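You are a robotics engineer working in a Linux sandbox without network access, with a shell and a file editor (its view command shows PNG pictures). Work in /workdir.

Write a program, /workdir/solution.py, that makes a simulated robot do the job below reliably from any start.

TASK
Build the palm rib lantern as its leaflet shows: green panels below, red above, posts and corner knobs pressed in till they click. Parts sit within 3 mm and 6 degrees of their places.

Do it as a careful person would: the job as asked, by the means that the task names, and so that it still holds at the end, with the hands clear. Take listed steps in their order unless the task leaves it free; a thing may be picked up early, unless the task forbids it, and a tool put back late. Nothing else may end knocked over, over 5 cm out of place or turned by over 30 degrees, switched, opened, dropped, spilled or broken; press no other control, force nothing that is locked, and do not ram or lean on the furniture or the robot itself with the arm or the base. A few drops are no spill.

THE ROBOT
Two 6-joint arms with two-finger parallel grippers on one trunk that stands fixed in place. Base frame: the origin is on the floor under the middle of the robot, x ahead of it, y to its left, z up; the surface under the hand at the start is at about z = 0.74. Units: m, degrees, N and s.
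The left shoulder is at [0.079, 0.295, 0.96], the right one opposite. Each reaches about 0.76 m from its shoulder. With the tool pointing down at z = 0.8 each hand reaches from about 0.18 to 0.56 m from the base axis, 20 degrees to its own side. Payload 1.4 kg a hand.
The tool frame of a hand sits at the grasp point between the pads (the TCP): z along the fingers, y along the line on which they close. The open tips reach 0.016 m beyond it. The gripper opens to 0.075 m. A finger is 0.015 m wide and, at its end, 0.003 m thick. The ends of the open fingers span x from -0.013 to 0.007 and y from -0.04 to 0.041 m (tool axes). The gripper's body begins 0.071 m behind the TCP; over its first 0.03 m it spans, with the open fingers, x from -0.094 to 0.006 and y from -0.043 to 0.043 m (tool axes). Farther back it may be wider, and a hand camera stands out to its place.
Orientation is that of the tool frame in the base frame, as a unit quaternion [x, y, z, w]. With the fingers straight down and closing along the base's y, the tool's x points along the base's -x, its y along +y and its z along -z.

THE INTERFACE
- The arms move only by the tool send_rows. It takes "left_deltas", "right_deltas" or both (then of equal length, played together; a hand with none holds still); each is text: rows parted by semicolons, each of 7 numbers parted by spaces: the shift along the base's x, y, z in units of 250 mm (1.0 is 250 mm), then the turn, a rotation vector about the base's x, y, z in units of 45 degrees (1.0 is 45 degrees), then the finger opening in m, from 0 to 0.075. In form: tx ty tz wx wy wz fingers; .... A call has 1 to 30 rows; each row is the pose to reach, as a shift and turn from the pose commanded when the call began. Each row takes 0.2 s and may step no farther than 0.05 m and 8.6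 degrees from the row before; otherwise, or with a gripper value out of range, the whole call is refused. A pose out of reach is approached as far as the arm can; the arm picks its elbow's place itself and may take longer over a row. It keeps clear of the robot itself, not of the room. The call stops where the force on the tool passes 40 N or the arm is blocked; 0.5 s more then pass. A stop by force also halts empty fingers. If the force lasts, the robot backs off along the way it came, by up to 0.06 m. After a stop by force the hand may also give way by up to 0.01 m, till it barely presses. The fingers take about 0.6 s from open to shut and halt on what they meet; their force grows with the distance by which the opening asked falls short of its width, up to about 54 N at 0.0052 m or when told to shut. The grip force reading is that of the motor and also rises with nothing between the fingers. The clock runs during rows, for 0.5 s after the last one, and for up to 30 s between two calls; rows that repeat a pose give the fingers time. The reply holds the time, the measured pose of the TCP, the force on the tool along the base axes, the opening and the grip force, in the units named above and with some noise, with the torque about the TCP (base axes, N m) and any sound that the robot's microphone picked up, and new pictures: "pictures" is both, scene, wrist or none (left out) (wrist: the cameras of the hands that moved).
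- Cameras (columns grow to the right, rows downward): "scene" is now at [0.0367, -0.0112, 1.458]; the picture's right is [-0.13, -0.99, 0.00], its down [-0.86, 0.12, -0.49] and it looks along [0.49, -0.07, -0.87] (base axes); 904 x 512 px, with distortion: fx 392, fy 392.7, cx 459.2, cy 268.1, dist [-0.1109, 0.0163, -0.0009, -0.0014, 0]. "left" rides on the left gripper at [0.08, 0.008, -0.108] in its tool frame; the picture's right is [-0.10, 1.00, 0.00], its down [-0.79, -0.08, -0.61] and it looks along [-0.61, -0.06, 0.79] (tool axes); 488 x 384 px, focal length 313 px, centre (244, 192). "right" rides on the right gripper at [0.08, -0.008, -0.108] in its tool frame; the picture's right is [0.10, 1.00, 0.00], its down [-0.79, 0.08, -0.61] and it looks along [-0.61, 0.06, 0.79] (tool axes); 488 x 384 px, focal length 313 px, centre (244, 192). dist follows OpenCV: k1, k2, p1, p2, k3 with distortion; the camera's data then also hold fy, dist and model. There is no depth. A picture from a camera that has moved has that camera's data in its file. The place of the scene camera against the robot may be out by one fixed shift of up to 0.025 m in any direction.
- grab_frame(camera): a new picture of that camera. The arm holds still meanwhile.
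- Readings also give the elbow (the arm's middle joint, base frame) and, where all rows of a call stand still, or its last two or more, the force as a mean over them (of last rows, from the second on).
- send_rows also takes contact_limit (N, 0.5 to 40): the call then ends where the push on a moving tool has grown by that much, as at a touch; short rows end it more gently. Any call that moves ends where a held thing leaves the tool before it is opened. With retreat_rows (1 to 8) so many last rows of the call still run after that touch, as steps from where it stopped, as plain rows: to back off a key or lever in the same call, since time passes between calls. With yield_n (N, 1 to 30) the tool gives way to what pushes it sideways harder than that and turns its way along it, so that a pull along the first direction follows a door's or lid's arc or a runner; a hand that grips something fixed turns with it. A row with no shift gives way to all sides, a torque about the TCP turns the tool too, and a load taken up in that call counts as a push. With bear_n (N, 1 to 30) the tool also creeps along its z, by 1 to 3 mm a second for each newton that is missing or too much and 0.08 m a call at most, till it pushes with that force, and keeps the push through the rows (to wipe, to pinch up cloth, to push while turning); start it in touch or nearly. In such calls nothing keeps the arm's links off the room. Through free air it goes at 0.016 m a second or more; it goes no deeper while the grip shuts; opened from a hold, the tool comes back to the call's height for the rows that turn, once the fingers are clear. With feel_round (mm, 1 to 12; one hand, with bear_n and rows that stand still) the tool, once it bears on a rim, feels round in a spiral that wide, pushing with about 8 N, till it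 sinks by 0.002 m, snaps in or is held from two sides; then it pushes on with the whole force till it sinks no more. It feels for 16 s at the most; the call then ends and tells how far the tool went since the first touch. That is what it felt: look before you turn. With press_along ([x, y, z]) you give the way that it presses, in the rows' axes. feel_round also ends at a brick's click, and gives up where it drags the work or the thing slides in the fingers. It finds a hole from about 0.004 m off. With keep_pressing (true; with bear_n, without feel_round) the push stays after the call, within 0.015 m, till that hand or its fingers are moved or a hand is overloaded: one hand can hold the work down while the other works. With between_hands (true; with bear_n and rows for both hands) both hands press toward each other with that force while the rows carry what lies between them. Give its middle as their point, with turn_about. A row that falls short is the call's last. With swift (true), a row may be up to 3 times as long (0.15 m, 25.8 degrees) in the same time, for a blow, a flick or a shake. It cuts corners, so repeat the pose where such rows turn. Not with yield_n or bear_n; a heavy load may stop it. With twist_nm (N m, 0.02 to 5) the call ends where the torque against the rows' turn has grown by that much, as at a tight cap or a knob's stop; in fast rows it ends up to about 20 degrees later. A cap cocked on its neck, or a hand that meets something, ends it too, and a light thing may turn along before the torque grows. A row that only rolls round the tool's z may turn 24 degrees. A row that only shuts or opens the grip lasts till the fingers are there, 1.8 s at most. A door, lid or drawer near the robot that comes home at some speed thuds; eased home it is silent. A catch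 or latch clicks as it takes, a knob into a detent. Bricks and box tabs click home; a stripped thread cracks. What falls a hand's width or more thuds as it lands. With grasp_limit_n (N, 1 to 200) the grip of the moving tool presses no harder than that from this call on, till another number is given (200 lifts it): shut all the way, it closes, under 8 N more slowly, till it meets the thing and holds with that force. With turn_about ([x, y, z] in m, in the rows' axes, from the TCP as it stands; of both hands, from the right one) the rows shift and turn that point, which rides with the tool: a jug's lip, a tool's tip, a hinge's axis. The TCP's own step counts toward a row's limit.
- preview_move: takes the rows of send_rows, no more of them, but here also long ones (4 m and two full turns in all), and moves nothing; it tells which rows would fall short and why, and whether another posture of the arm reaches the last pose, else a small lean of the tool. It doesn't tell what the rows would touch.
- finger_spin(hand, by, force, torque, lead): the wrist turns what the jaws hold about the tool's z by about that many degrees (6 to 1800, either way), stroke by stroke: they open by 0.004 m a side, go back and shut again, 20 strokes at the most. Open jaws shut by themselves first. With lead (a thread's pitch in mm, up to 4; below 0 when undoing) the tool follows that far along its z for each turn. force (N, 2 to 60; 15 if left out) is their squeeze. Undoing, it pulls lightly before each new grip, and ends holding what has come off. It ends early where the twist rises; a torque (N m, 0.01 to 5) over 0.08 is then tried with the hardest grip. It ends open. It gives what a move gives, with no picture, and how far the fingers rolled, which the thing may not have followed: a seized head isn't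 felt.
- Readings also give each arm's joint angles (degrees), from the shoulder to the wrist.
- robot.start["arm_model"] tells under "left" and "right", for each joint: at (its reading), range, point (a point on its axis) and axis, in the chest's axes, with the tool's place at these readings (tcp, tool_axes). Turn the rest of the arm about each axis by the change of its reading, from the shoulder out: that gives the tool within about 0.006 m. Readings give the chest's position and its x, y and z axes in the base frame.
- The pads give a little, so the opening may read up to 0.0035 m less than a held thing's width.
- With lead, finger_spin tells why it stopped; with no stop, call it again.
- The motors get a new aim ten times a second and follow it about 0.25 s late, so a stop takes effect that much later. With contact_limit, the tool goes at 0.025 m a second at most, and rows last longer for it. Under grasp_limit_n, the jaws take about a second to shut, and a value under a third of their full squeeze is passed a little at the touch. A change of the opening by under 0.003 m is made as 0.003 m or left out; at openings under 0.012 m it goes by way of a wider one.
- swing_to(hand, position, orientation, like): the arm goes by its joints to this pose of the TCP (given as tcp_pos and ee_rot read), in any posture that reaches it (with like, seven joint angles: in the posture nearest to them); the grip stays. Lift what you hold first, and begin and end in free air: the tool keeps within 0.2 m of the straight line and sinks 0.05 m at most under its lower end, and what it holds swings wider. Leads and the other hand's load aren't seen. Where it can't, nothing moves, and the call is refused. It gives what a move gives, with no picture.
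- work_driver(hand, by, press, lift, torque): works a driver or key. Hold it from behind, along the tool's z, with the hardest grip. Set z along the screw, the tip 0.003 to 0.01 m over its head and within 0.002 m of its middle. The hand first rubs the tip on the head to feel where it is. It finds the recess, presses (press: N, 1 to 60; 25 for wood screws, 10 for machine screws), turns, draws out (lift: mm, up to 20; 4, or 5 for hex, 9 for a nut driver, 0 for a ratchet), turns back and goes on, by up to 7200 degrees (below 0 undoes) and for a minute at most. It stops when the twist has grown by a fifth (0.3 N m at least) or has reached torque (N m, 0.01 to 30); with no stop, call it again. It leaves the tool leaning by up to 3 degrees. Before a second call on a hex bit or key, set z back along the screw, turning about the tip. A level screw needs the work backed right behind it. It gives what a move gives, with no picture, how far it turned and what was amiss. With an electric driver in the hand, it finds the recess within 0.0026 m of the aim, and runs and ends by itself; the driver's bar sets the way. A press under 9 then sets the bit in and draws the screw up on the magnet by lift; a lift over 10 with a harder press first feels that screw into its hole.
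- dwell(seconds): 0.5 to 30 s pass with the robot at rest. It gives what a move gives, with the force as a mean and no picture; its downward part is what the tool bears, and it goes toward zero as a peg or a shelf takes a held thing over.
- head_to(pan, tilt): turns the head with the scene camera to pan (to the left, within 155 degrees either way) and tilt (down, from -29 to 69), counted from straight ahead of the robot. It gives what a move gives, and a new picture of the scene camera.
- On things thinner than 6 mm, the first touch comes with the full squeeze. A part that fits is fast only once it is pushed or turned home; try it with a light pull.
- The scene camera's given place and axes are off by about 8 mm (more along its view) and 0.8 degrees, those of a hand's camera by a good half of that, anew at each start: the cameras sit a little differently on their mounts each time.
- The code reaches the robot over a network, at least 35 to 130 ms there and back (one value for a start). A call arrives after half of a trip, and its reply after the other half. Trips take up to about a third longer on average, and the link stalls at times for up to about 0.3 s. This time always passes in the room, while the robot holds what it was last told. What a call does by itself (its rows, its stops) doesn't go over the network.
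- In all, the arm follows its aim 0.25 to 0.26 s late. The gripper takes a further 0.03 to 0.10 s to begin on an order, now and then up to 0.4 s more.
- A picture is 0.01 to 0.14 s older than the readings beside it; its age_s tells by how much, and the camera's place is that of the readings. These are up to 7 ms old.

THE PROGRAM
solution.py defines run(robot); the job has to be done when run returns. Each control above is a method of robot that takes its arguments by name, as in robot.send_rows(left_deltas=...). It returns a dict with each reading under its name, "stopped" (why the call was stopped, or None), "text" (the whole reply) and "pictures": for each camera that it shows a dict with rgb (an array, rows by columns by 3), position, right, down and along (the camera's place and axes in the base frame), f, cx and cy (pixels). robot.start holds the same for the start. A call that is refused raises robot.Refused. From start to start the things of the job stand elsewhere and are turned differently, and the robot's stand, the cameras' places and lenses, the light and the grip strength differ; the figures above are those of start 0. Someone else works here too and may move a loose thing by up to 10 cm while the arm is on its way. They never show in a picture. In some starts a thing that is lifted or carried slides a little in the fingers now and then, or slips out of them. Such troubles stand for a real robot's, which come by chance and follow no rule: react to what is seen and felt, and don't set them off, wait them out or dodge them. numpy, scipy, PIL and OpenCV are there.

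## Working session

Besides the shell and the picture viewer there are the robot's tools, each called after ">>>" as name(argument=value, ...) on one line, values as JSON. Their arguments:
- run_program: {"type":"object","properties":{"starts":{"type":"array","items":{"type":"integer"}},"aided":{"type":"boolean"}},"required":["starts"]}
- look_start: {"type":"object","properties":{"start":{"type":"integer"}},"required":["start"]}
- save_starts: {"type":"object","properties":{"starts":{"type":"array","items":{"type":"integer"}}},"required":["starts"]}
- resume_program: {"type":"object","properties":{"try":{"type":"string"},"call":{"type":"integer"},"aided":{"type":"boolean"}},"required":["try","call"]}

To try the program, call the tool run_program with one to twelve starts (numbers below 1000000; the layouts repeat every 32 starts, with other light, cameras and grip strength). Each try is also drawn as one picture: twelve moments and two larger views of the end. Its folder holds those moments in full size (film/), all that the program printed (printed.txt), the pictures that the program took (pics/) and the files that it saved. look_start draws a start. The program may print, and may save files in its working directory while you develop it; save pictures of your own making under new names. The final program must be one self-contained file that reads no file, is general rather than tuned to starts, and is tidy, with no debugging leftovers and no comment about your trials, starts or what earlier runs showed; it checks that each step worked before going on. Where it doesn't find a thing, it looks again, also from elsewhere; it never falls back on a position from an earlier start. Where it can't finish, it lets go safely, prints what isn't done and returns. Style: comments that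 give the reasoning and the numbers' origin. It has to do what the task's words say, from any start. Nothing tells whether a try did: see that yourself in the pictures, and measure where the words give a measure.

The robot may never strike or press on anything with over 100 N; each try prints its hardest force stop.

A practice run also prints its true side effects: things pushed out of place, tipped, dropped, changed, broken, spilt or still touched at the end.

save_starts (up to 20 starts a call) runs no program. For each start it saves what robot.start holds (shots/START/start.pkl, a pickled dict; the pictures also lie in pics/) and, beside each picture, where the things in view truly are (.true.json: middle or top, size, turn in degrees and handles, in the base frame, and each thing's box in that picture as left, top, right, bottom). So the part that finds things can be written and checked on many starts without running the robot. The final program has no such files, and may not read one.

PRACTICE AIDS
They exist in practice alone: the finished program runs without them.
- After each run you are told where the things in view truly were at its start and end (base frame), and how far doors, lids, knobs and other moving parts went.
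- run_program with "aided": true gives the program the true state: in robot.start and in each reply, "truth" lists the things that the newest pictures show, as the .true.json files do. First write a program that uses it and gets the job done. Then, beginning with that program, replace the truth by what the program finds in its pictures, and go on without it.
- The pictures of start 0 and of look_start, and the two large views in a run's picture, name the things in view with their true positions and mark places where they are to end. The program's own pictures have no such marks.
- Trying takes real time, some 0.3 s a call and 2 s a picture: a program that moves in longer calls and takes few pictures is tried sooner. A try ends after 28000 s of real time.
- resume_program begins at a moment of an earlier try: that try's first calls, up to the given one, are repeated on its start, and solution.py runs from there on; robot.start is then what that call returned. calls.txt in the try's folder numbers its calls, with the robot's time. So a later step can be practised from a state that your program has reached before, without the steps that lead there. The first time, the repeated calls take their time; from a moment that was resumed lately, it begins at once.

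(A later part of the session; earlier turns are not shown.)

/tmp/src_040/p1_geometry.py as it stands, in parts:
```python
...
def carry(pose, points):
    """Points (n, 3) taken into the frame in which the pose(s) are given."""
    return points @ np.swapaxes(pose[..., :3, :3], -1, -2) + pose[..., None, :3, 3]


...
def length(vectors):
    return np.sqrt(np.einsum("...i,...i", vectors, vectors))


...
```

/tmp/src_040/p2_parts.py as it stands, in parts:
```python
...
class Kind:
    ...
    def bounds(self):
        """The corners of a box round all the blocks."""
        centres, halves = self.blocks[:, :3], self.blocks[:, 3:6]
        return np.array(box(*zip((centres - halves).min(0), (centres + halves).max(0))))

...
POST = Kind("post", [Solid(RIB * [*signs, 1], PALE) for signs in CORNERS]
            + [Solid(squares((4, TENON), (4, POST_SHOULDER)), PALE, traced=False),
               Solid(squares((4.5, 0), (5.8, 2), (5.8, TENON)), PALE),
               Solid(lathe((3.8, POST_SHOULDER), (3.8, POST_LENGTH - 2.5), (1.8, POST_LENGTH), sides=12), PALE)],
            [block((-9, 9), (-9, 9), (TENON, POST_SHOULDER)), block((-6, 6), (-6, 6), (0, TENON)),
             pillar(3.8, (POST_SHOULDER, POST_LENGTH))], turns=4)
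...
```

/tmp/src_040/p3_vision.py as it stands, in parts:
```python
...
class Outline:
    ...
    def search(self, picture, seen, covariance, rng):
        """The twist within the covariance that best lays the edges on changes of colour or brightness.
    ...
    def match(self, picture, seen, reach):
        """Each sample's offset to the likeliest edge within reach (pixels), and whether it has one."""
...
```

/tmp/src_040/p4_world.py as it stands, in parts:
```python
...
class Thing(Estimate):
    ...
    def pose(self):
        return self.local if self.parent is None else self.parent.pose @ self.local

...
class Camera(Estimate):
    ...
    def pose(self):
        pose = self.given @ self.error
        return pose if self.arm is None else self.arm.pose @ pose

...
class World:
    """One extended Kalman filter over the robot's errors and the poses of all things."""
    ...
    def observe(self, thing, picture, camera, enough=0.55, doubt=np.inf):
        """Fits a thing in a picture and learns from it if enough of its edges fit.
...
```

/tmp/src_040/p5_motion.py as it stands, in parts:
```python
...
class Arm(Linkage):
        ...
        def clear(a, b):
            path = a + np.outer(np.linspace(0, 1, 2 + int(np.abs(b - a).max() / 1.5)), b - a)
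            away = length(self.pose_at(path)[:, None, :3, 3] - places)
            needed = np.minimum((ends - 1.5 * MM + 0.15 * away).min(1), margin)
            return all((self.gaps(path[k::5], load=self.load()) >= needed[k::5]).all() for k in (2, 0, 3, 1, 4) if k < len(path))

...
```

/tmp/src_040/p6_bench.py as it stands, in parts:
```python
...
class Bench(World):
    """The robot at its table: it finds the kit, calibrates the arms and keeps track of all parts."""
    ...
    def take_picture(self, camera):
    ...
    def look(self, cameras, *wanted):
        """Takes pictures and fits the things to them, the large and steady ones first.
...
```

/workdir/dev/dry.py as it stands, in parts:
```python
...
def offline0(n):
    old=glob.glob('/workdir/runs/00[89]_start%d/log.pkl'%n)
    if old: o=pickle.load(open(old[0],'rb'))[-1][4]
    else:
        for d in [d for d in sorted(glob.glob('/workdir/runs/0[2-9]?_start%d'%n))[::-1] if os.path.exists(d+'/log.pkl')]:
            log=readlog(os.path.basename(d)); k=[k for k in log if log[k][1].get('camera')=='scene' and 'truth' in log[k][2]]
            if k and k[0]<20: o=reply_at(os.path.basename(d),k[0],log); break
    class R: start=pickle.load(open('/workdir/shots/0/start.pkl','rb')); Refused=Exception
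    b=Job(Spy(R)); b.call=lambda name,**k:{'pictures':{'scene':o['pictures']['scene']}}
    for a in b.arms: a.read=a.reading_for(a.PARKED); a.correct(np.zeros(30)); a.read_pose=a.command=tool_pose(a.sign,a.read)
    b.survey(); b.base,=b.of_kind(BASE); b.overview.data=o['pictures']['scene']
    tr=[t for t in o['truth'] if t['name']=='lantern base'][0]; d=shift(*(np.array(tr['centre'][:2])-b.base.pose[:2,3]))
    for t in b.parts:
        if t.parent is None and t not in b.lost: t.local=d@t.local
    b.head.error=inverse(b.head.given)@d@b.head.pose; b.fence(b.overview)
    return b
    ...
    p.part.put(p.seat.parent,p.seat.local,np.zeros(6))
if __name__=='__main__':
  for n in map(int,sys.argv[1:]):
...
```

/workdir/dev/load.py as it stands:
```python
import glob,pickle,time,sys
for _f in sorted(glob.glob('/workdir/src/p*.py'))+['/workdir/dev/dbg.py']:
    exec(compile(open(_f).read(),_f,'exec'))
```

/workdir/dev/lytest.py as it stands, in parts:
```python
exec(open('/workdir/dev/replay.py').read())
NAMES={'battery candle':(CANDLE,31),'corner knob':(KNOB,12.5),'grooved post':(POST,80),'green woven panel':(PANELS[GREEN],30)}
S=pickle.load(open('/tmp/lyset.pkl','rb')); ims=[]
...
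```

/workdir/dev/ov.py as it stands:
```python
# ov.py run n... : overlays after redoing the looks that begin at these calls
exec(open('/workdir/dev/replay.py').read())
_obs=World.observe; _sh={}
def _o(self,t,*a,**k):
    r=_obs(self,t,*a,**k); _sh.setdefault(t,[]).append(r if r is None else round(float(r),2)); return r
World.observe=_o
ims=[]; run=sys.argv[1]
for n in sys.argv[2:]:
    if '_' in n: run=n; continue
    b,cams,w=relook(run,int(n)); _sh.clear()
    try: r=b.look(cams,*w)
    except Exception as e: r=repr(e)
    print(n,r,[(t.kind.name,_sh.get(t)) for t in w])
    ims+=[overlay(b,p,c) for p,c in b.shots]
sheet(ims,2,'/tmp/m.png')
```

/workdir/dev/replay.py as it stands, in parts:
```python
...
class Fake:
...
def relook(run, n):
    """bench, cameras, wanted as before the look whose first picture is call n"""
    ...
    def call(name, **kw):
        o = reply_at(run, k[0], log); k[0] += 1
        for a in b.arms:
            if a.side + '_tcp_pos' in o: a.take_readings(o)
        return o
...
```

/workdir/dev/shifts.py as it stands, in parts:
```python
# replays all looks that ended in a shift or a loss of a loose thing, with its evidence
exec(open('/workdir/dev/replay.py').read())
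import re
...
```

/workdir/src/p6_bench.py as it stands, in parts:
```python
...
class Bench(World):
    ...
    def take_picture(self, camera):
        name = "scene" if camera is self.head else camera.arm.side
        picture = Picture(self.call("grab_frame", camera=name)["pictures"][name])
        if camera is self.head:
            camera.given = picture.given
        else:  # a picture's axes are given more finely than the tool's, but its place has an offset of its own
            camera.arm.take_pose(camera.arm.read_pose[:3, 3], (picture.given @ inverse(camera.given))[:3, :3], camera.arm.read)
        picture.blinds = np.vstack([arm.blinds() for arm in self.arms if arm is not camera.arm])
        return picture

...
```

```bash
cd /workdir; n=$(grep -n "hangs" runs/043_start92/dev.txt | head -1 | cut -d: -f1); sed -n "$((n-20)),$((n+14))p" runs/043_start92/dev.txt | cut -c1-240; echo ....; n=$(grep -n "hangs 62" runs/043_start92/dev.txt | head -1 | cut -d: -f1); sed -n "$((n-14)),$((n+22))p" runs/043_start92/dev.txt | cut -c1-240; grep "^==" runs/043_start92/dev.txt | grep "red panel"
```

```text
     lower #506 to 60.0 push 0.0 circle 0 -> [ 0.43 -0.8  57.56 -0.16 -0.21 -0.35] F [-0.8, 0.3, -0.9] op 5.0 gf 49.6
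     lower #507 to 50.0 push 0.0 circle 0 -> [-0.21  0.05 48.09  0.04  0.09 -0.15] F [-1.2, 0.6, -0.8] op 5.0 gf 49.7
     lower #508 to 20.0 push 0.0 circle 0 -> [-0.31 -0.98 18.59  0.03 -0.08 -0.07] F [-0.5, -0.2, 0.1] op 5.0 gf 50.2
     lower #509 to 0.0 push 0.0 circle 0 -> [ 0.62  0.17  0.21 -0.05  0.   -0.09] F [1.5, -1.1, -0.2] op 5.0 gf 50.5
     lower #510 to 0.0 push 2.5 circle 0 -> [ 0.78 -1.17 -0.32  0.1  -0.08 -0.39] F [3.0, -3.0, 2.2] op 5.0 gf 50.4
  look #514 left right | base [0.9, 0.95] [-0.5 -0.6 -0.1 -0.   0.  -0.1] | red panel [1.0, 0.83] [ 1.4 -0.7 -0.5  0.1  0.1 -0.3]
   done, off seat [ 0.72 -0.21 -0.43  0.12  0.15 -0.2 ]
== #519 t=1468 real=1353 wait=1207 cpu=69 red panel left cost 1.0 pitch 25 drop 0 from 474,478 to 359,-23
  look #521 left | red panel [0.97] [-0.1  0.7 -0.6 -0.1  0.   0. ]
  look #523 left | red panel [0.99] [-0.1  0.2 -0.2  0.  -0.  -0.1]
  look #525 left | red panel [0.93] [-0.5  0.1 -0.1 -0.   0.  -0. ]
  look #532 left right | red panel [0.84, 0.45, 0.87, 0.42, 0.94, 0.88, 0.71, 0.26, 0.76, 0.26, 0.74, 0.52, 0.64, 0.12, 0.4, 0.23, 0.89, 0.49, 0.87, 0.36, 0.86, 0.42, 0.81, 0.35, 0.64, 0.29, 0.59, 0.31, 0.51, 0.3, 0.6, 0.08] [-3.4  0.2  1.6
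  look #539 left right | red panel [0.9, 0.45, 0.9, 0.31, 0.87, 0.43, 0.81, 0.28, 0.72, 0.49, 0.72, 0.07, 0.56, 0.1, 0.56, 0.12] [-2.6 -0.1  1.2 -0.1  0.5 -0.2] | base [None, None] None
     lower #542 to 80.0 push 0.0 circle 0 -> [ 1.83 -0.17 85.82 -0.15 -0.84  0.02] F [-0.8, 0.0, 1.0] op 5.0 gf 49.5
     lower #543 to 80.0 push 0.0 PECK [1.43 0.82] -> [ 2.8   0.82 85.68 -0.47 -0.83 -0.29] F [-1.1, 2.6, -0.1] op 5.0 gf 49.8
     lower #544 to 80.0 push 0.0 PECK [-1.43  0.82] -> [ 0.58  0.51 85.4  -0.4  -0.97  0.07] F [-2.8, 3.9, -0.9] op 5.0 gf 50.0
     lower #545 to 80.0 push 0.0 PECK [-0.   -1.65] -> [ 1.26 -1.54 85.48 -0.09 -0.73 -0.32] F [-4.7, 6.1, -1.3] op 5.0 gf 50.1
     lower #546 to 80.0 push 0.0 PECK [0.   1.65] -> [ 1.75  1.37 85.49 -0.29 -0.84 -0.02] F [-1.6, 2.2, 0.4] op 5.0 gf 50.0
     lower #547 to 80.0 push 0.0 PECK [-1.43 -0.82] -> [ 1.3  -2.05 85.51 -0.37 -0.97 -0.05] F [-0.9, 0.2, 1.6] op 5.0 gf 50.5
     lower #548 to 80.0 push 0.0 PECK [ 1.43 -0.82] -> [ 3.79 -1.02 85.55 -0.29 -0.95 -0.02] F [-1.4, 0.8, 1.7] op 5.0 gf 49.9
The red panel hangs 86 mm over its seat.
  look #550 left right | red panel [0.88, 0.41, 0.84, 0.45, 0.86, 0.47, 0.81, 0.46, 0.76, 0.47, 0.77, 0.48, 0.44, 0.29, 0.42, 0.24] [ 1.  -0.3 -0.1 -0.3 -0.6 -0.1] | base [None, None] None
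  look #553 left right | red panel [0.93, 0.4, 0.9, 0.4, 0.87, 0.41, 0.92, 0.45, 0.77, 0.45, 0.72, 0.09, 0.64, 0.05, 0.51, 0.47] [-0.3  0.   0.1  0.1  0.1 -0.1] | base [None, None] None
     lower #559 to 80.0 push 0.0 circle 0 -> [ 1.36 -0.05 85.88 -0.26 -0.78 -0.2 ] F [1.3, -2.1, 4.2] op 5.0 gf 49.8
     lower #560 to 80.0 push 0.0 PECK [1.43 0.82] -> [ 2.72  0.16 85.76 -0.41 -0.8  -0.11] F [-0.4, -0.3, 2.6] op 5.0 gf 49.8
     lower #561 to 80.0 push 0.0 PECK [-1.43  0.82] -> [ 0.78  1.68 86.02 -0.29 -0.77 -0.09] F [0.5, -2.2, 5.8] op 5.0 gf 50.1
     lower #562 to 80.0 push 0.0 PECK [-0.   -1.65] -> [ 2.1  -2.03 86.15 -0.15 -0.55 -0.17] F [0.0, -0.9, 4.5] op 5.0 gf 50.7
     lower #563 to 80.0 push 0.0 PECK [0.   1.65] -> [ 0.85  1.86 85.79 -0.02 -0.76 -0.27] F [-1.3, 0.3, 2.2] op 5.0 gf 50.3
     lower #564 to 80.0 push 0.0 PECK [-1.43 -0.82] -> [ 0.64 -2.14 85.81 -0.29 -0.68  0.03] F [-1.5, 1.5, 1.9] op 5.0 gf 50.4
     lower #565 to 80.0 push 0.0 PECK [ 1.43 -0.82] -> [ 2.56 -1.15 85.78 -0.07 -0.66 -0.04] F [-1.1, 0.9, 2.8] op 5.0 gf 49.5
The red panel hangs 86 mm over its seat.
  look #567 left right | red panel [0.87, 0.36, 0.97, 0.36, 0.84, 0.39, 0.85, 0.3, 0.86, 0.47, 0.58, 0.11, 0.65, 0.08, 0.56, 0.06] [-0.1 -0.   0.1  0.  -0.3 -0.1] | base [None, None] None
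  look #570 left right | red panel [0.95, 0.41, 0.94, 0.35, 0.91, 0.38, 0.9, 0.4, 0.75, 0.44, 0.71, 0.45, 0.58, 0.06, 0.48, 0.45] [ 0.5 -0.1 -0.2 -0.1 -0.1  0.1] | base [1.0, None] [ 0.7  0.7  0.1  0.  -0.1  0.2]
     lower #576 to 80.0 push 0.0 circle 0 -> [ 1.83  0.62 85.44 -0.21 -0.83 -0.15] F [-0.9, 2.2, 1.2] op 5.0 gf 49.5
     lower #577 to 80.0 push 0.0 PECK [1.43 0.82] -> [ 2.44  2.04 86.05 -0.25 -0.44 -0.14] F [1.0, -2.4, 3.0] op 5.0 gf 49.3
....
     lower #729 to 80.0 push 0.0 circle 0 -> [ 0.3   0.73 86.09 -0.28 -0.36 -0.17] F [-0.8, 2.5, 1.4] op 5.0 gf 49.7
     lower #730 to 80.0 push 0.0 PECK [1.43 0.82] -> [ 1.93  1.18 85.92 -0.3  -0.71 -0.07] F [0.5, -1.6, 3.6] op 5.0 gf 50.0
     lower #731 to 80.0 push 0.0 PECK [-1.43  0.82] -> [-0.34  1.13 85.57 -0.19 -0.62  0.07] F [-1.6, 1.8, 0.4] op 5.0 gf 49.9
     lower #732 to 80.0 push 0.0 PECK [-0.   -1.65] -> [ 1.47 -1.99 85.88 -0.42 -0.62  0.02] F [0.5, 0.1, 2.8] op 5.0 gf 50.1
     lower #733 to 80.0 push 0.0 PECK [0.   1.65] -> [-0.28  6.27 77.02  0.9   0.26  0.18] F [3.7, -4.0, 2.3] op 5.0 gf 50.3
     lower #734 to 70.0 push 0.0 circle 0 -> [-1.95  5.02 67.42  0.94  0.36  0.07] F [1.8, -1.5, 2.5] op 5.0 gf 50.1
     lower #735 to 60.0 push 0.0 circle 0 -> [-1.33  5.35 63.26  0.71 -0.12  0.12] F [0.7, -0.9, 3.2] op 5.0 gf 49.7
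     lower #736 to 50.0 push 0.0 circle 0 -> [-0.76  4.97 61.84  0.5  -0.83  0.17] F [-0.8, 0.9, 6.6] op 5.0 gf 50.0
     lower #737 to 50.0 push 0.0 PECK [1.43 0.82] -> [ 0.73  5.75 61.92  0.24 -0.7   0.13] F [-1.2, 1.0, 4.9] op 5.0 gf 50.1
     lower #738 to 50.0 push 0.0 PECK [-1.43  0.82] -> [-0.5   4.75 61.83  0.27 -1.09  0.12] F [-0.1, -0.2, 4.9] op 5.0 gf 50.1
     lower #739 to 50.0 push 0.0 PECK [-0.   -1.65] -> [-0.26  4.91 61.79  0.72 -0.83  0.21] F [-1.6, 1.8, 5.0] op 5.0 gf 49.8
     lower #740 to 50.0 push 0.0 PECK [0.   1.65] -> [ 0.07  5.45 61.67  0.12 -0.82  0.22] F [-2.4, 1.9, 4.1] op 5.0 gf 50.3
     lower #741 to 50.0 push 0.0 PECK [-1.43 -0.82] -> [-0.93  4.7  61.61  0.5  -0.95  0.16] F [-0.6, -0.1, 5.6] op 5.0 gf 49.5
     lower #742 to 50.0 push 0.0 PECK [ 1.43 -0.82] -> [ 0.21  5.09 61.9   0.72 -0.82  0.21] F [-0.1, -0.4, 6.8] op 5.0 gf 50.0
The red panel hangs 62 mm over its seat.
Trouble: the red panel does not go into its seat.
== #745 t=2315 real=2249 wait=2053 cpu=113 red panel left cost 0.4 pitch 21 drop 0 from 360,-22 to 360,-23
  look #748 left right | red panel [0.99, 0.6, 0.92, 0.61, 0.96, 0.61, 0.91, 0.68, 0.77, 0.63, 0.59, 0.2, 0.61, 0.2, 0.58, 0.13] [ 4.5 -0.1 -2.  -0.1 -1.8  0.1] | base [1.0, 1.0] [ 0.5 -0.8  0.4 -0.   0.  -0.2]
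  look #752 left right | red panel [0.93, 0.6, 0.96, 0.7, 0.89, 0.71, 0.88, 0.79, 0.8, 0.84, 0.57, 0.07, 0.56, 0.08, 0.56, 0.14] [-0.4  0.1  0.3  0.1 -0.1  0.1] | base [1.0, 0.94] [-0.   0.7  0.1  0.   0.   0.2]
     lower #756 to 80.0 push 0.0 circle 0 -> [ 1.09  0.37 85.38 -0.25 -0.41  0.07] F [0.3, -0.9, 2.5] op 5.0 gf 49.6
     lower #757 to 80.0 push 0.0 PECK [1.43 0.82] -> [ 3.38 -0.31 84.95 -0.57 -0.88 -0.12] F [1.3, -2.0, 4.4] op 5.0 gf 49.9
     lower #758 to 80.0 push 0.0 PECK [-1.43  0.82] -> [-3.46  0.42 80.07 -0.07  0.06 -0.23] F [1.8, -3.0, 0.5] op 5.0 gf 49.8
     lower #759 to 70.0 push 0.0 circle 0 -> [-2.61  0.84 67.07  0.12  0.55 -0.06] F [-4.2, 3.1, -2.2] op 5.0 gf 50.6
     lower #760 to 60.0 push 0.0 circle 0 -> [-2.67  0.62 59.12  0.15  0.67 -0.28] F [-0.3, -0.9, 0.4] op 5.0 gf 50.0
     lower #761 to 50.0 push 0.0 circle 0 -> [-2.94  0.6  48.42  0.11  0.54  0.06] F [-1.4, 2.8, -2.6] op 5.0 gf 50.3
     lower #762 to 20.0 push 0.0 circle 0 -> [-3.15  0.28 18.92 -0.06  0.55 -0.32] F [0.2, -1.7, 0.7] op 5.0 gf 50.1
     lower #763 to 0.0 push 0.0 circle 0 -> [-3.52  0.44  2.24  0.05  0.77 -0.41] F [0.3, -0.4, 2.5] op 5.0 gf 49.9
     lower #764 to 0.0 push 2.5 circle 0 -> [-4.32  0.44  1.24 -0.06  0.89 -0.42] F [-0.8, 1.6, 2.4] op 5.0 gf 49.7
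  look #768 left right | base [None, 1.0] [ 0.1 -0.1 -0.  -0.   0.   0. ] | red panel [0.84, 0.63, 0.9, 0.5, 0.81, 0.38, 0.76, 0.41, 0.66, 0.19, 0.69, 0.32, 0.72, 0.33, 0.57, 0.16] [ 0.8  0.2 -0.1 -0.1 -0.2  0.1]
   done, off seat [ 0.57  0.19 -0.08 -0.05 -0.26  0.09]
== #772 t=2406 real=2335 wait=2134 cpu=118 red panel left cost 0.8 pitch 20 drop 0 from 525,479 to 359,91
  look #774 left | red panel [1.0] [ 0.   0.2 -0.6 -0.   0.1 -0.1]
  look #776 left | red panel [0.98] [-0.   0.2 -0.2 -0.   0.   0. ]
  look #778 left | red panel [0.9] [ 0.2 -0.1  0.  -0.1 -0.  -0. ]
  look #785 left right | red panel [0.92, 0.76, 0.92, 0.47, 0.91, 0.82, 0.84, 0.7, 0.71, 0.73, 0.73, 0.35, 0.63, 0.25, 0.66, 0.06] [ 0.1  0.  -0.4  0.2 -0.2 -0.5] | base [1.0, None] [ 0.8  0.2  0.1  0.  -0.1 -0.1]
  look #788 left right | red panel [0.84, 0.72, 0.88, 0.21, 0.72, 0.27, 0.78, 0.26, 0.77, 0.13, 0.58, 0.11, 0.59, 0.05, 0.42, 0.2] [ 0.1 -0.   0.2 -0.2 -0.2  0.3] | base [1.0, None] [ 0.2  0.5 -0.3  0.1 -0.  -0. ]
     lower #794 to 80.0 push 0.0 circle 0 -> [ 0.32 -0.96 79.5   0.03 -0.    0.22] F [0.8, -0.3, -0.4] op 5.0 gf 49.8
== #482 t=1349 real=1255 wait=1113 cpu=65 red panel left cost 1.4 pitch 25 drop 0 from 427,348 to 416,35
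== #519 t=1468 real=1353 wait=1207 cpu=69 red panel left cost 1.0 pitch 25 drop 0 from 474,478 to 359,-23
== #602 t=1767 real=1657 wait=1491 cpu=86 red panel left cost 0.4 pitch 25 drop 0 from 360,-22 to 359,-23
== #668 t=2018 real=1920 wait=1739 cpu=99 red panel left cost 0.3 pitch 23 drop 0 from 361,-23 to 359,-23
== #745 t=2315 real=2249 wait=2053 cpu=113 red panel left cost 0.4 pitch 21 drop 0 from 360,-22 to 360,-23
== #772 t=2406 real=2335 wait=2134 cpu=118 red panel left cost 0.8 pitch 20 drop 0 from 525,479 to 359,91
== #808 t=2527 real=2431 wait=2225 cpu=124 red panel left cost 2.4 pitch 20 drop 0 from 577,352 to 302,33
```

```bash
cd /workdir; export OMP_NUM_THREADS=1 OPENBLAS_NUM_THREADS=1; grep "look #532" runs/043_start92/dev.txt | cut -c200-; cat dev/replay.py | head -60; python3 dev/ov.py 043_start92 532 539 553 | cut -c1-300
```

```text
31, 0.51, 0.3, 0.6, 0.08] [-3.4  0.2  1.6  0.1  0.8 -0.7] | base [None, None, None, None] None
# offline: exec this; readlog(run), relook(run, n) -> bench, camera, wanted, picture as at look #n
exec(open('/workdir/dev/load.py').read())
exec(open('/workdir/dev/harness.py').read().split('_look = Bench.look')[0]); exec('def where' + open('/workdir/dev/harness.py').read().split('def where')[1])
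def rundir(run): return glob.glob('/workdir/runs/%03d_*' % run)[0] if isinstance(run, int) else '/workdir/runs/' + run
def readlog(run):
    out = {}
    with open(rundir(run) + '/log.pkl', 'rb') as f:
        while True:
            try: e = pickle.load(f); out[e[0]] = e[1:]
            except EOFError: return out
class Fake:
    start = None; Refused = Exception
def reply_at(run, n, log=None):
    log = log or readlog(run); o = log[n][2]
    k = sum(1 for m in log if m < n and log[m][2].get('pictures'))
    fs = sorted([f for f in glob.glob(rundir(run) + '/pics/*.png') if not os.path.basename(f).startswith('000_')], key=lambda f: int(os.path.basename(f).split('_')[0]))
    fs = fs[-sum(1 for m in log if log[m][2].get('pictures')):]
    for c, d in (o.get('pictures') or {}).items():
        assert c in fs[k]; d['rgb'] = cv2.imread(fs[k])[..., ::-1].copy()
    return o
def relook(run, n):
    """bench, cameras, wanted as before the look whose first picture is call n"""
    b = patch(load(rundir(run) + '/ck_%04d_look.pkl' % (n - 1), Fake)); log = readlog(run); k = [n]
    def call(name, **kw):
        o = reply_at(run, k[0], log); k[0] += 1
        for a in b.arms:
            if a.side + '_tcp_pos' in o: a.take_readings(o)
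        return o
    b.call = call
    if not any(t.kind is DECK_FRONT for t in b.things): Thing(b, DECK_FRONT, np.eye(4), np.zeros(6))
    return (b,) + b.asked
532 [True, None] [('red panel', [0.84, 0.45, 0.87, 0.42, 0.94, 0.88, 0.71, 0.26, 0.76, 0.26, 0.74, 0.52, 0.64, 0.12, 0.4, 0.23, 0.89, 0.49, 0.87, 0.36, 0.86, 0.42, 0.81, 0.35, 0.64, 0.29, 0.59, 0.31, 0.51, 0.3, 0.6, 0.08]), ('base', [None, None, None, None])]
539 [True, None] [('red panel', [0.9, 0.45, 0.9, 0.31, 0.87, 0.43, 0.81, 0.28, 0.72, 0.49, 0.72, 0.07, 0.56, 0.1, 0.56, 0.12]), ('base', [None, None])]
553 [True, None] [('red panel', [0.93, 0.4, 0.9, 0.4, 0.87, 0.41, 0.92, 0.45, 0.77, 0.45, 0.72, 0.09, 0.64, 0.05, 0.51, 0.47]), ('base', [None, None])]
```

View /tmp/m.png

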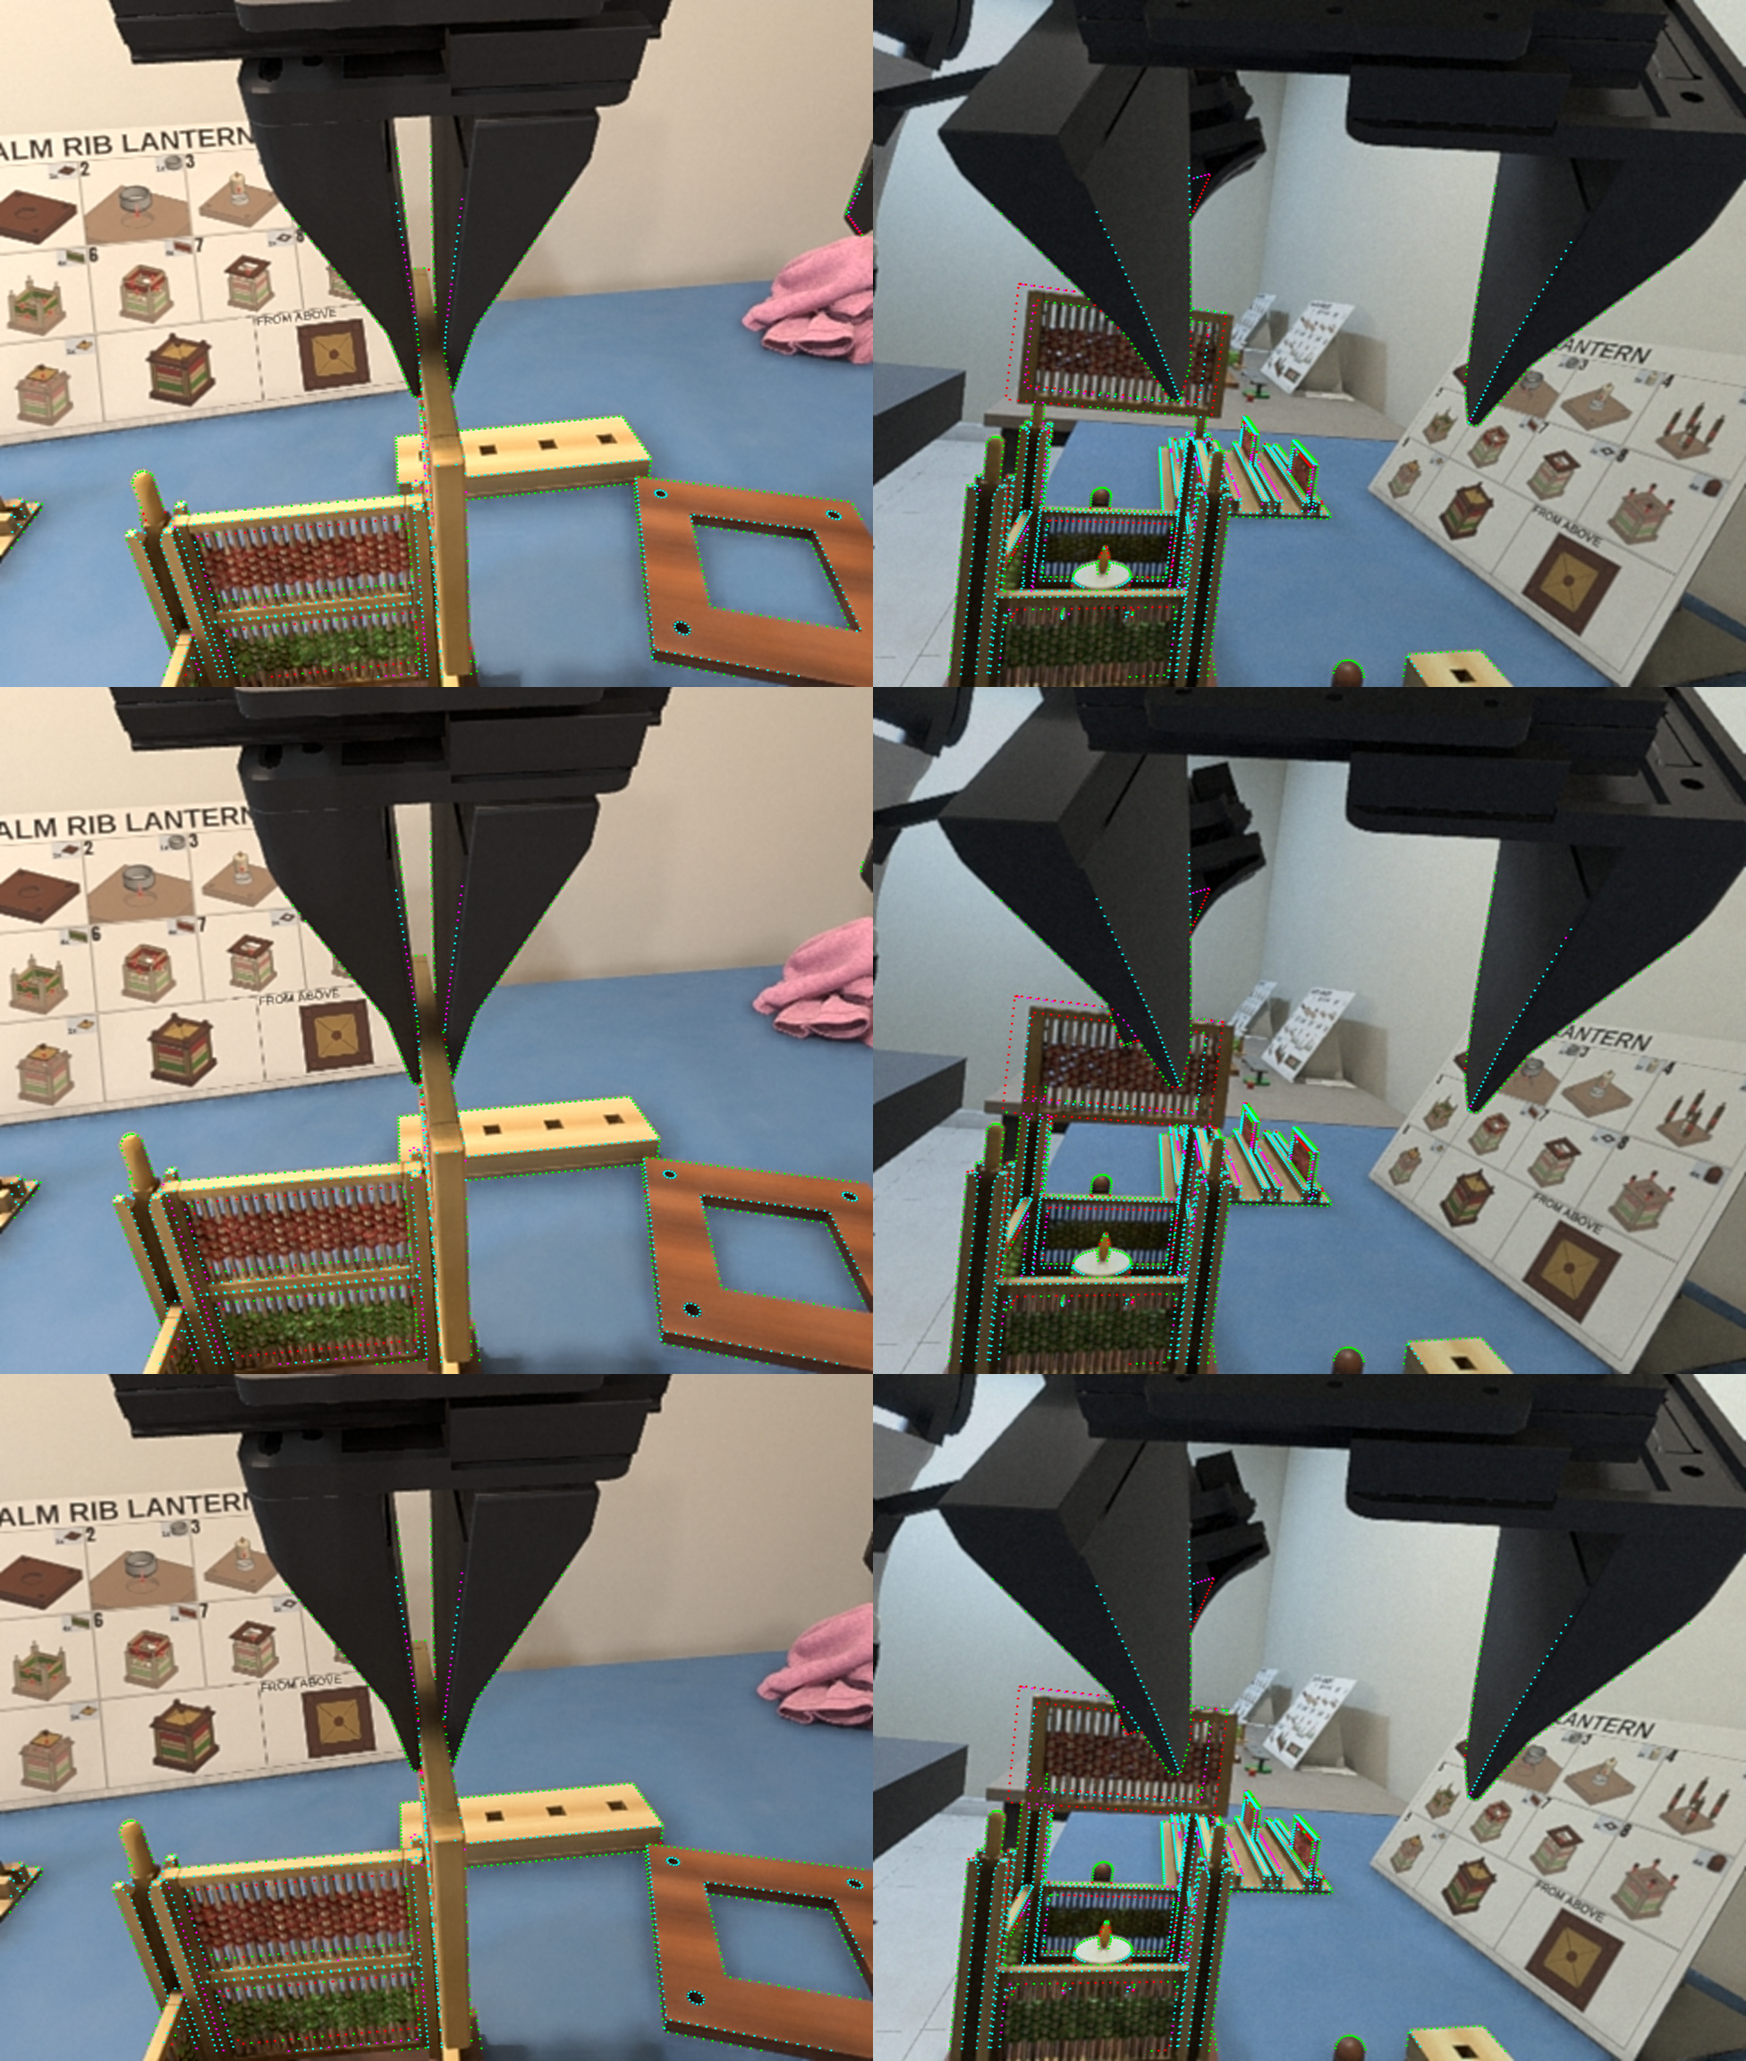

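```bash
cd /workdir; export OMP_NUM_THREADS=1 OPENBLAS_NUM_THREADS=1; cat dev/load.py; cat > dev/heldtest.py <<'E'
# heldtest.py out word runs... : redoes the looks at held parts over their seats, against the truth
exec(open('/workdir/dev/replay.py').read())
import re
def first_looks(run, word, every=False):
    cur=None
    for l in open(f'/workdir/runs/{run}/dev.txt'):
        if l.startswith('=='): cur=True
        m=re.match(r'\s+look #(\d+) (left right|right left) \| ([a-z ]+) \[',l)
        if m and cur and m[3]!='base' and re.search(word,m[3]): cur=every; yield int(m[1])
def true_offset(log,n,b,part):
    """the part's middle against the lantern, in truth"""
    ts=[t for k in (n,n+1) for t in log[k][2].get('truth',[])]
    word={'cup':'cup','candle':'battery'}.get(part.kind.name,part.kind.name.split()[0])
    mid=carry(part.pose,(part.kind.bounds.mean(0))[None])[0]
    mine=[t for t in ts if word in t['name'] and 'rack' not in t['name']]
    posts=[t for t in ts if 'grooved post' in t['name'] and abs(t['centre'][2]-.829)<.002 and length(np.array(t['centre'][:2])-b.base.pose[:2,3]-[.015,0])<.11]
    bases=[t for t in ts if 'lantern base' in t['name']]
    if not mine or not (posts or bases): return None
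    est=[carry(p.pose,np.array([[0,0,.08]]))[0] for p in b.things if p.parent is b.base and p.kind is POST]
    offs=[np.array(t['centre'])-min(est,key=lambda e:length(e-np.array(t['centre'])+[.015,0,0])) for t in posts if est]+[np.array(t['centre'])-carry(b.base.pose,np.array([[0,0,.012]]))[0] for t in bases]
    off=np.mean(offs,0)
    t=min(mine,key=lambda t:length(np.array(t['centre'])-off-mid))
    return (mid+off-np.array(t['centre']))@part.pose[:3,:3]
_obs=World.observe; _sh={}
def _o(self,t,*a,**k):
    r=_obs(self,t,*a,**k); _sh.setdefault(t,[]).append(r if r is None else round(float(r),2)); return r
World.observe=_o
if __name__=='__main__':
  out=open(sys.argv[1],'w',buffering=1)
  for run in sys.argv[3:]:
    run=os.path.basename(run); log=readlog(run); readlog0=readlog; readlog=lambda r,log=log: log
    for n in first_looks(run,sys.argv[2]):
        b,cams,w=relook(run,n); _sh.clear(); call=b.call; shots={}
        def take(camera,b=b):
            if camera not in shots: shots[camera]=Bench.take_picture(b,camera)
            return shots[camera]
        b.take_picture=take; b.call=lambda name,call=call,**k: call(name,**k) if name=='grab_frame' else None
        t0=time.time(); r=b.look(cams,*w); e=true_offset(log,n,b,w[0])
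        final=[b.observe(w[0],*s,enough=2,doubt=4) for s in b.shots]
        print(run,n,w[0].kind.name.replace(' ','_'),r[0],*(['nan']*3 if e is None else (e*1e3).round(1)),*[np.nan if f is None else round(f,2) for f in final],len(_sh[w[0]])-2,round(time.time()-t0,1),file=out)
    readlog=readlog0
E
(python3 dev/heldtest.py /tmp/h0a.txt panel runs/043_* runs/039_start6* & python3 dev/heldtest.py /tmp/h0b.txt panel runs/040_* runs/039_start[78]*; wait); cat /tmp/h0a.txt /tmp/h0b.txt > /tmp/h0.txt; wc -l /tmp/h0.txt; head -20 /tmp/h0.txt
```

```text
import glob,pickle,time,sys
for _f in sorted(glob.glob('/workdir/src/p*.py'))+['/workdir/dev/dbg.py']:
    exec(compile(open(_f).read(),_f,'exec'))
283 /tmp/h0.txt
043_start88 324 green_panel True -2.1 0.3 0.3 0.98 0.7 16 1.6
043_start88 359 green_panel True 0.1 -1.3 0.4 0.86 0.84 16 1.8
043_start88 396 green_panel True 1.7 -1.0 0.2 0.95 0.78 16 1.8
043_start88 429 green_panel True -1.2 -0.2 -0.4 0.95 0.78 16 1.4
043_start88 466 red_panel True 2.0 -0.8 -0.3 0.75 0.77 16 1.6
043_start88 503 red_panel True 0.1 0.3 -0.0 0.92 0.84 16 1.7
043_start88 538 red_panel True -1.5 0.8 -0.1 0.85 0.74 16 1.8
043_start88 571 red_panel True 0.5 0.5 0.4 0.96 0.8 16 1.3
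043_start89 337 green_panel True 0.7 -0.2 -0.6 0.97 0.79 16 1.5
043_start89 376 green_panel True -1.6 -1.5 -0.2 0.92 0.65 16 1.6
043_start89 410 green_panel True -1.0 0.8 0.2 0.95 0.85 16 1.5
043_start89 447 green_panel True -1.9 0.2 -1.7 0.96 0.7 16 1.5
043_start89 485 red_panel True -0.2 0.1 -0.2 0.98 0.89 2 0.3
043_start89 522 red_panel True -1.5 -1.8 -0.1 0.85 0.86 16 1.5
043_start89 555 red_panel True -1.1 1.5 -0.3 0.95 0.8 16 1.6
043_start89 592 red_panel True -1.2 -0.5 -0.7 0.99 0.88 16 1.4
043_start90 343 green_panel True -0.2 0.0 -0.3 0.95 0.77 16 1.2
043_start90 380 green_panel True -1.9 1.7 0.1 0.7 0.82 32 3.7
043_start90 417 green_panel True 1.5 2.3 0.3 0.89 0.63 16 1.4
043_start90 453 green_panel True -4.3 0.2 0.6 0.96 0.72 16 1.3
```

```bash
cd /workdir; cat > dev/hsum.py <<'E'
import sys,numpy as np
for f in sys.argv[1:]:
    rows=[l.split() for l in open(f)]; a=np.array([[float(x) for x in r[4:]] for r in rows]); ok=~np.isnan(a[:,0]); a=a[ok]
    print(f,len(a),'rms',np.sqrt((a[:,:3]**2).mean(0)).round(2),'med',np.median(abs(a[:,:3]),0).round(2),'|x|>2.5:',(abs(a[:,0])>2.5).sum(),'>4:',(abs(a[:,0])>4).sum(),'|y|>2.5:',(abs(a[:,1])>2.5).sum(),'|z|>2.5',(abs(a[:,2])>2.5).sum(),'shares',np.nanmean(a[:,3:5],0).round(2),'fits',a[:,5].mean().round(1),'s',a[:,6].mean().round(2))
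E
python3 dev/hsum.py /tmp/h0.txt; awk '$5>2.8||$5<-2.8||$6>2.8||$6<-2.8||$7>2.8||$7<-2.8' /tmp/h0.txt | grep -v nan | head -40; grep -c "True nan" /tmp/h0.txt
```

```text
/tmp/h0.txt 283 rms [1.6  0.8  0.59] med [0.9 0.6 0.3] |x|>2.5: 23 >4: 8 |y|>2.5: 0 |z|>2.5 3 shares [0.91 0.8 ] fits 15.5 s 1.59
043_start90 453 green_panel True -4.3 0.2 0.6 0.96 0.72 16 1.3
043_start90 590 red_panel True 4.4 -0.1 0.6 0.87 0.69 16 1.4
043_start92 532 red_panel True -5.5 1.3 2.7 0.85 0.44 32 3.5
043_start92 605 red_panel True -4.3 0.7 2.6 0.94 0.34 16 1.7
043_start92 671 red_panel True -5.4 0.3 4.0 0.91 0.36 16 1.6
043_start95 414 green_panel True -3.5 -0.9 0.1 0.9 0.76 16 1.7
043_start95 450 green_panel True 2.9 0.3 -0.8 0.94 0.77 16 1.5
043_start95 601 red_panel True 4.4 0.4 -0.1 0.95 0.86 16 1.5
043_start96 401 green_panel True -2.9 0.3 -0.3 0.93 0.84 16 1.5
043_start98 430 red_panel True -3.6 1.3 0.8 0.92 0.81 16 1.4
043_start99 355 green_panel True -3.2 0.1 -0.4 0.91 0.83 16 1.8
040_start71 382 green_panel True 4.9 -0.4 -0.0 0.96 0.91 2 0.3
040_start71 525 red_panel True 3.6 0.5 0.2 0.99 0.89 2 0.3
040_start76 577 red_panel True 8.1 -0.3 1.8 0.84 0.7 16 1.0
040_start83 562 red_panel True -3.9 -0.6 2.0 0.9 0.93 16 1.2
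040_start87 412 green_panel True -3.2 0.4 -0.1 0.94 0.75 16 1.7
039_start70 445 green_panel True 3.3 -1.7 0.3 0.85 0.64 16 1.6
039_start70 580 red_panel True 3.0 0.0 0.5 0.94 0.85 16 1.5
0
```

```bash
cd /workdir; export OMP_NUM_THREADS=1 OPENBLAS_NUM_THREADS=1; grep -A9 "look #382" runs/040_start71/dev.txt | cut -c1-220; grep -A6 "look #577" runs/040_start76/dev.txt | sed -E 's/\[[0-9., ]{40,}\]/[..]/' | cut -c1-220;  grep -A6 "look #453" runs/043_start90/dev.txt | sed -E 's/\[[0-9., ]{40,}\]/[..]/' | cut -c1-220; python3 dev/ov.py 040_start71 382 040_start76 577 043_start90 453 | cut -c1-100
```

```text
  look #382 left right | green panel [0.95, 0.9] [-0.7 -0.  -0.6 -0.  -0.3  0.1] | base [None, None] None
  look #385 left right | green panel [0.94, 0.96] [-0.5 -0.  -0.5 -0.   0.5  0. ] | base [None, None] None
     lower #389 to 140.0 push 0.0 circle 0 -> [ -0.2   -0.6  139.52   0.03   0.04  -0.01] F [2.4, -4.0, 1.3] op 5.2 gf 55.7
     lower #390 to 130.0 push 0.0 circle 0 -> [  0.02  -0.35 130.42  -0.2   -0.19   0.11] F [0.1, 0.3, 0.3] op 5.2 gf 56.3
     lower #391 to 120.0 push 0.0 circle 0 -> [  1.18   0.48 119.14   0.    -0.29  -0.11] F [-0.3, 0.2, -0.3] op 5.2 gf 56.0
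     lower #392 to 110.0 push 0.0 circle 0 -> [  0.55  -0.9  110.8   -0.05  -0.04  -0.02] F [1.8, -2.6, 0.4] op 5.2 gf 56.4
     lower #393 to 80.0 push 0.0 circle 0 -> [ 0.3   0.07 79.5   0.08  0.11 -0.22] F [-0.4, -0.9, -0.8] op 5.2 gf 55.7
     lower #394 to 45.0 push 0.0 circle 0 -> [ 0.79  0.44 44.6  -0.08  0.13 -0.19] F [2.6, -2.4, -0.2] op 5.2 gf 55.8
     lower #395 to 8.0 push 0.0 circle 0 -> [ 0.73 -0.31  7.07 -0.05  0.13 -0.03] F [-1.3, 0.6, 0.5] op 5.2 gf 56.0
  look #399 left right | base [None, None] None | green panel [None, None] None
  look #577 left right | red panel [..] [ 6.8 -1.6  1.  -1.4 -2.9 -0.4] | base [None, None] None
  look #581 left right | red panel [..] [-3.1  1.3  0.5  1.5  1.9  0.1] | base [None, None, None, None] None
     lower #587 to 80.0 push 0.0 circle 0 -> [-1.43  0.2  85.44 -0.3   0.6  -0.1 ] F [0.5, 0.5, 1.4] op 5.1 gf 54.5
     lower #588 to 80.0 push 0.0 PECK [1.43 0.82] -> [-0.66 -1.21 85.28 -0.32  0.75 -0.1 ] F [1.8, -0.9, 3.8] op 5.1 gf 53.7
     lower #589 to 80.0 push 0.0 PECK [-1.43  0.82] -> [-0.99  1.81 85.26 -0.24  0.61  0.22] F [-1.8, 2.5, 1.1] op 5.1 gf 54.0
     lower #590 to 80.0 push 0.0 PECK [-0.   -1.65] -> [-2.55 -1.89 85.14 -0.52  0.84  0.11] F [-1.2, 1.4, 2.2] op 5.1 gf 53.3
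     lower #591 to 80.0 push 0.0 PECK [0.   1.65] -> [ 2.77 -0.05 82.12 -0.42 -0.04  0.19] F [-1.0, 1.2, 0.1] op 5.1 gf 54.1
  look #453 left right | green panel [..] [ 1.   0.3 -0.7  0.1 -0.  -0.1] | base [None, 0.98] [-1.   0.2 -0.3  0.1  0.1 -0.1]
  look #456 left right | green panel [..] [ 0.6 -0.   0.6 -0.  -0.6  0.1] | base [None, 0.98] [-0.6 -0.  -0.2  0.1  0.1 -0. ]
     lower #460 to 140.0 push 0.0 circle 0 -> [  0.01   0.79 140.41   0.04  -0.13  -0.12] F [1.2, -0.5, 0.6] op 4.9 gf 54.3
     lower #461 to 130.0 push 0.0 circle 0 -> [ -1.37   0.65 129.35  -0.15   0.18   0.16] F [0.4, 1.1, -0.2] op 4.9 gf 54.4
     lower #462 to 120.0 push 0.0 circle 0 -> [ -0.66   1.24 120.03  -0.01  -0.15   0.1 ] F [2.2, -2.5, 0.9] op 4.9 gf 54.3
     lower #463 to 110.0 push 0.0 circle 0 -> [ -0.86   0.63 110.8   -0.08   0.09   0.17] F [-0.6, 1.6, 0.2] op 4.9 gf 54.0
     lower #464 to 80.0 push 0.0 circle 0 -> [-1.26  0.54 80.15 -0.08 -0.08  0.08] F [-0.4, 0.6, -0.5] op 4.9 gf 54.3
382 [True, None] [('green panel', [0.95, 0.9]), ('base', [None, None])]
577 [True, None] [('red panel', [0.77, 0.71, 0.67, 0.64, 0.83, 0.61, 0.72, 0.55, 0.89, 0.6, 0.56, 0.
453 [True, True] [('green panel', [0.94, 0.73, 0.97, 0.72, 0.87, 0.71, 0.84, 0.76, 0.84, 0.77, 0.49,
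```

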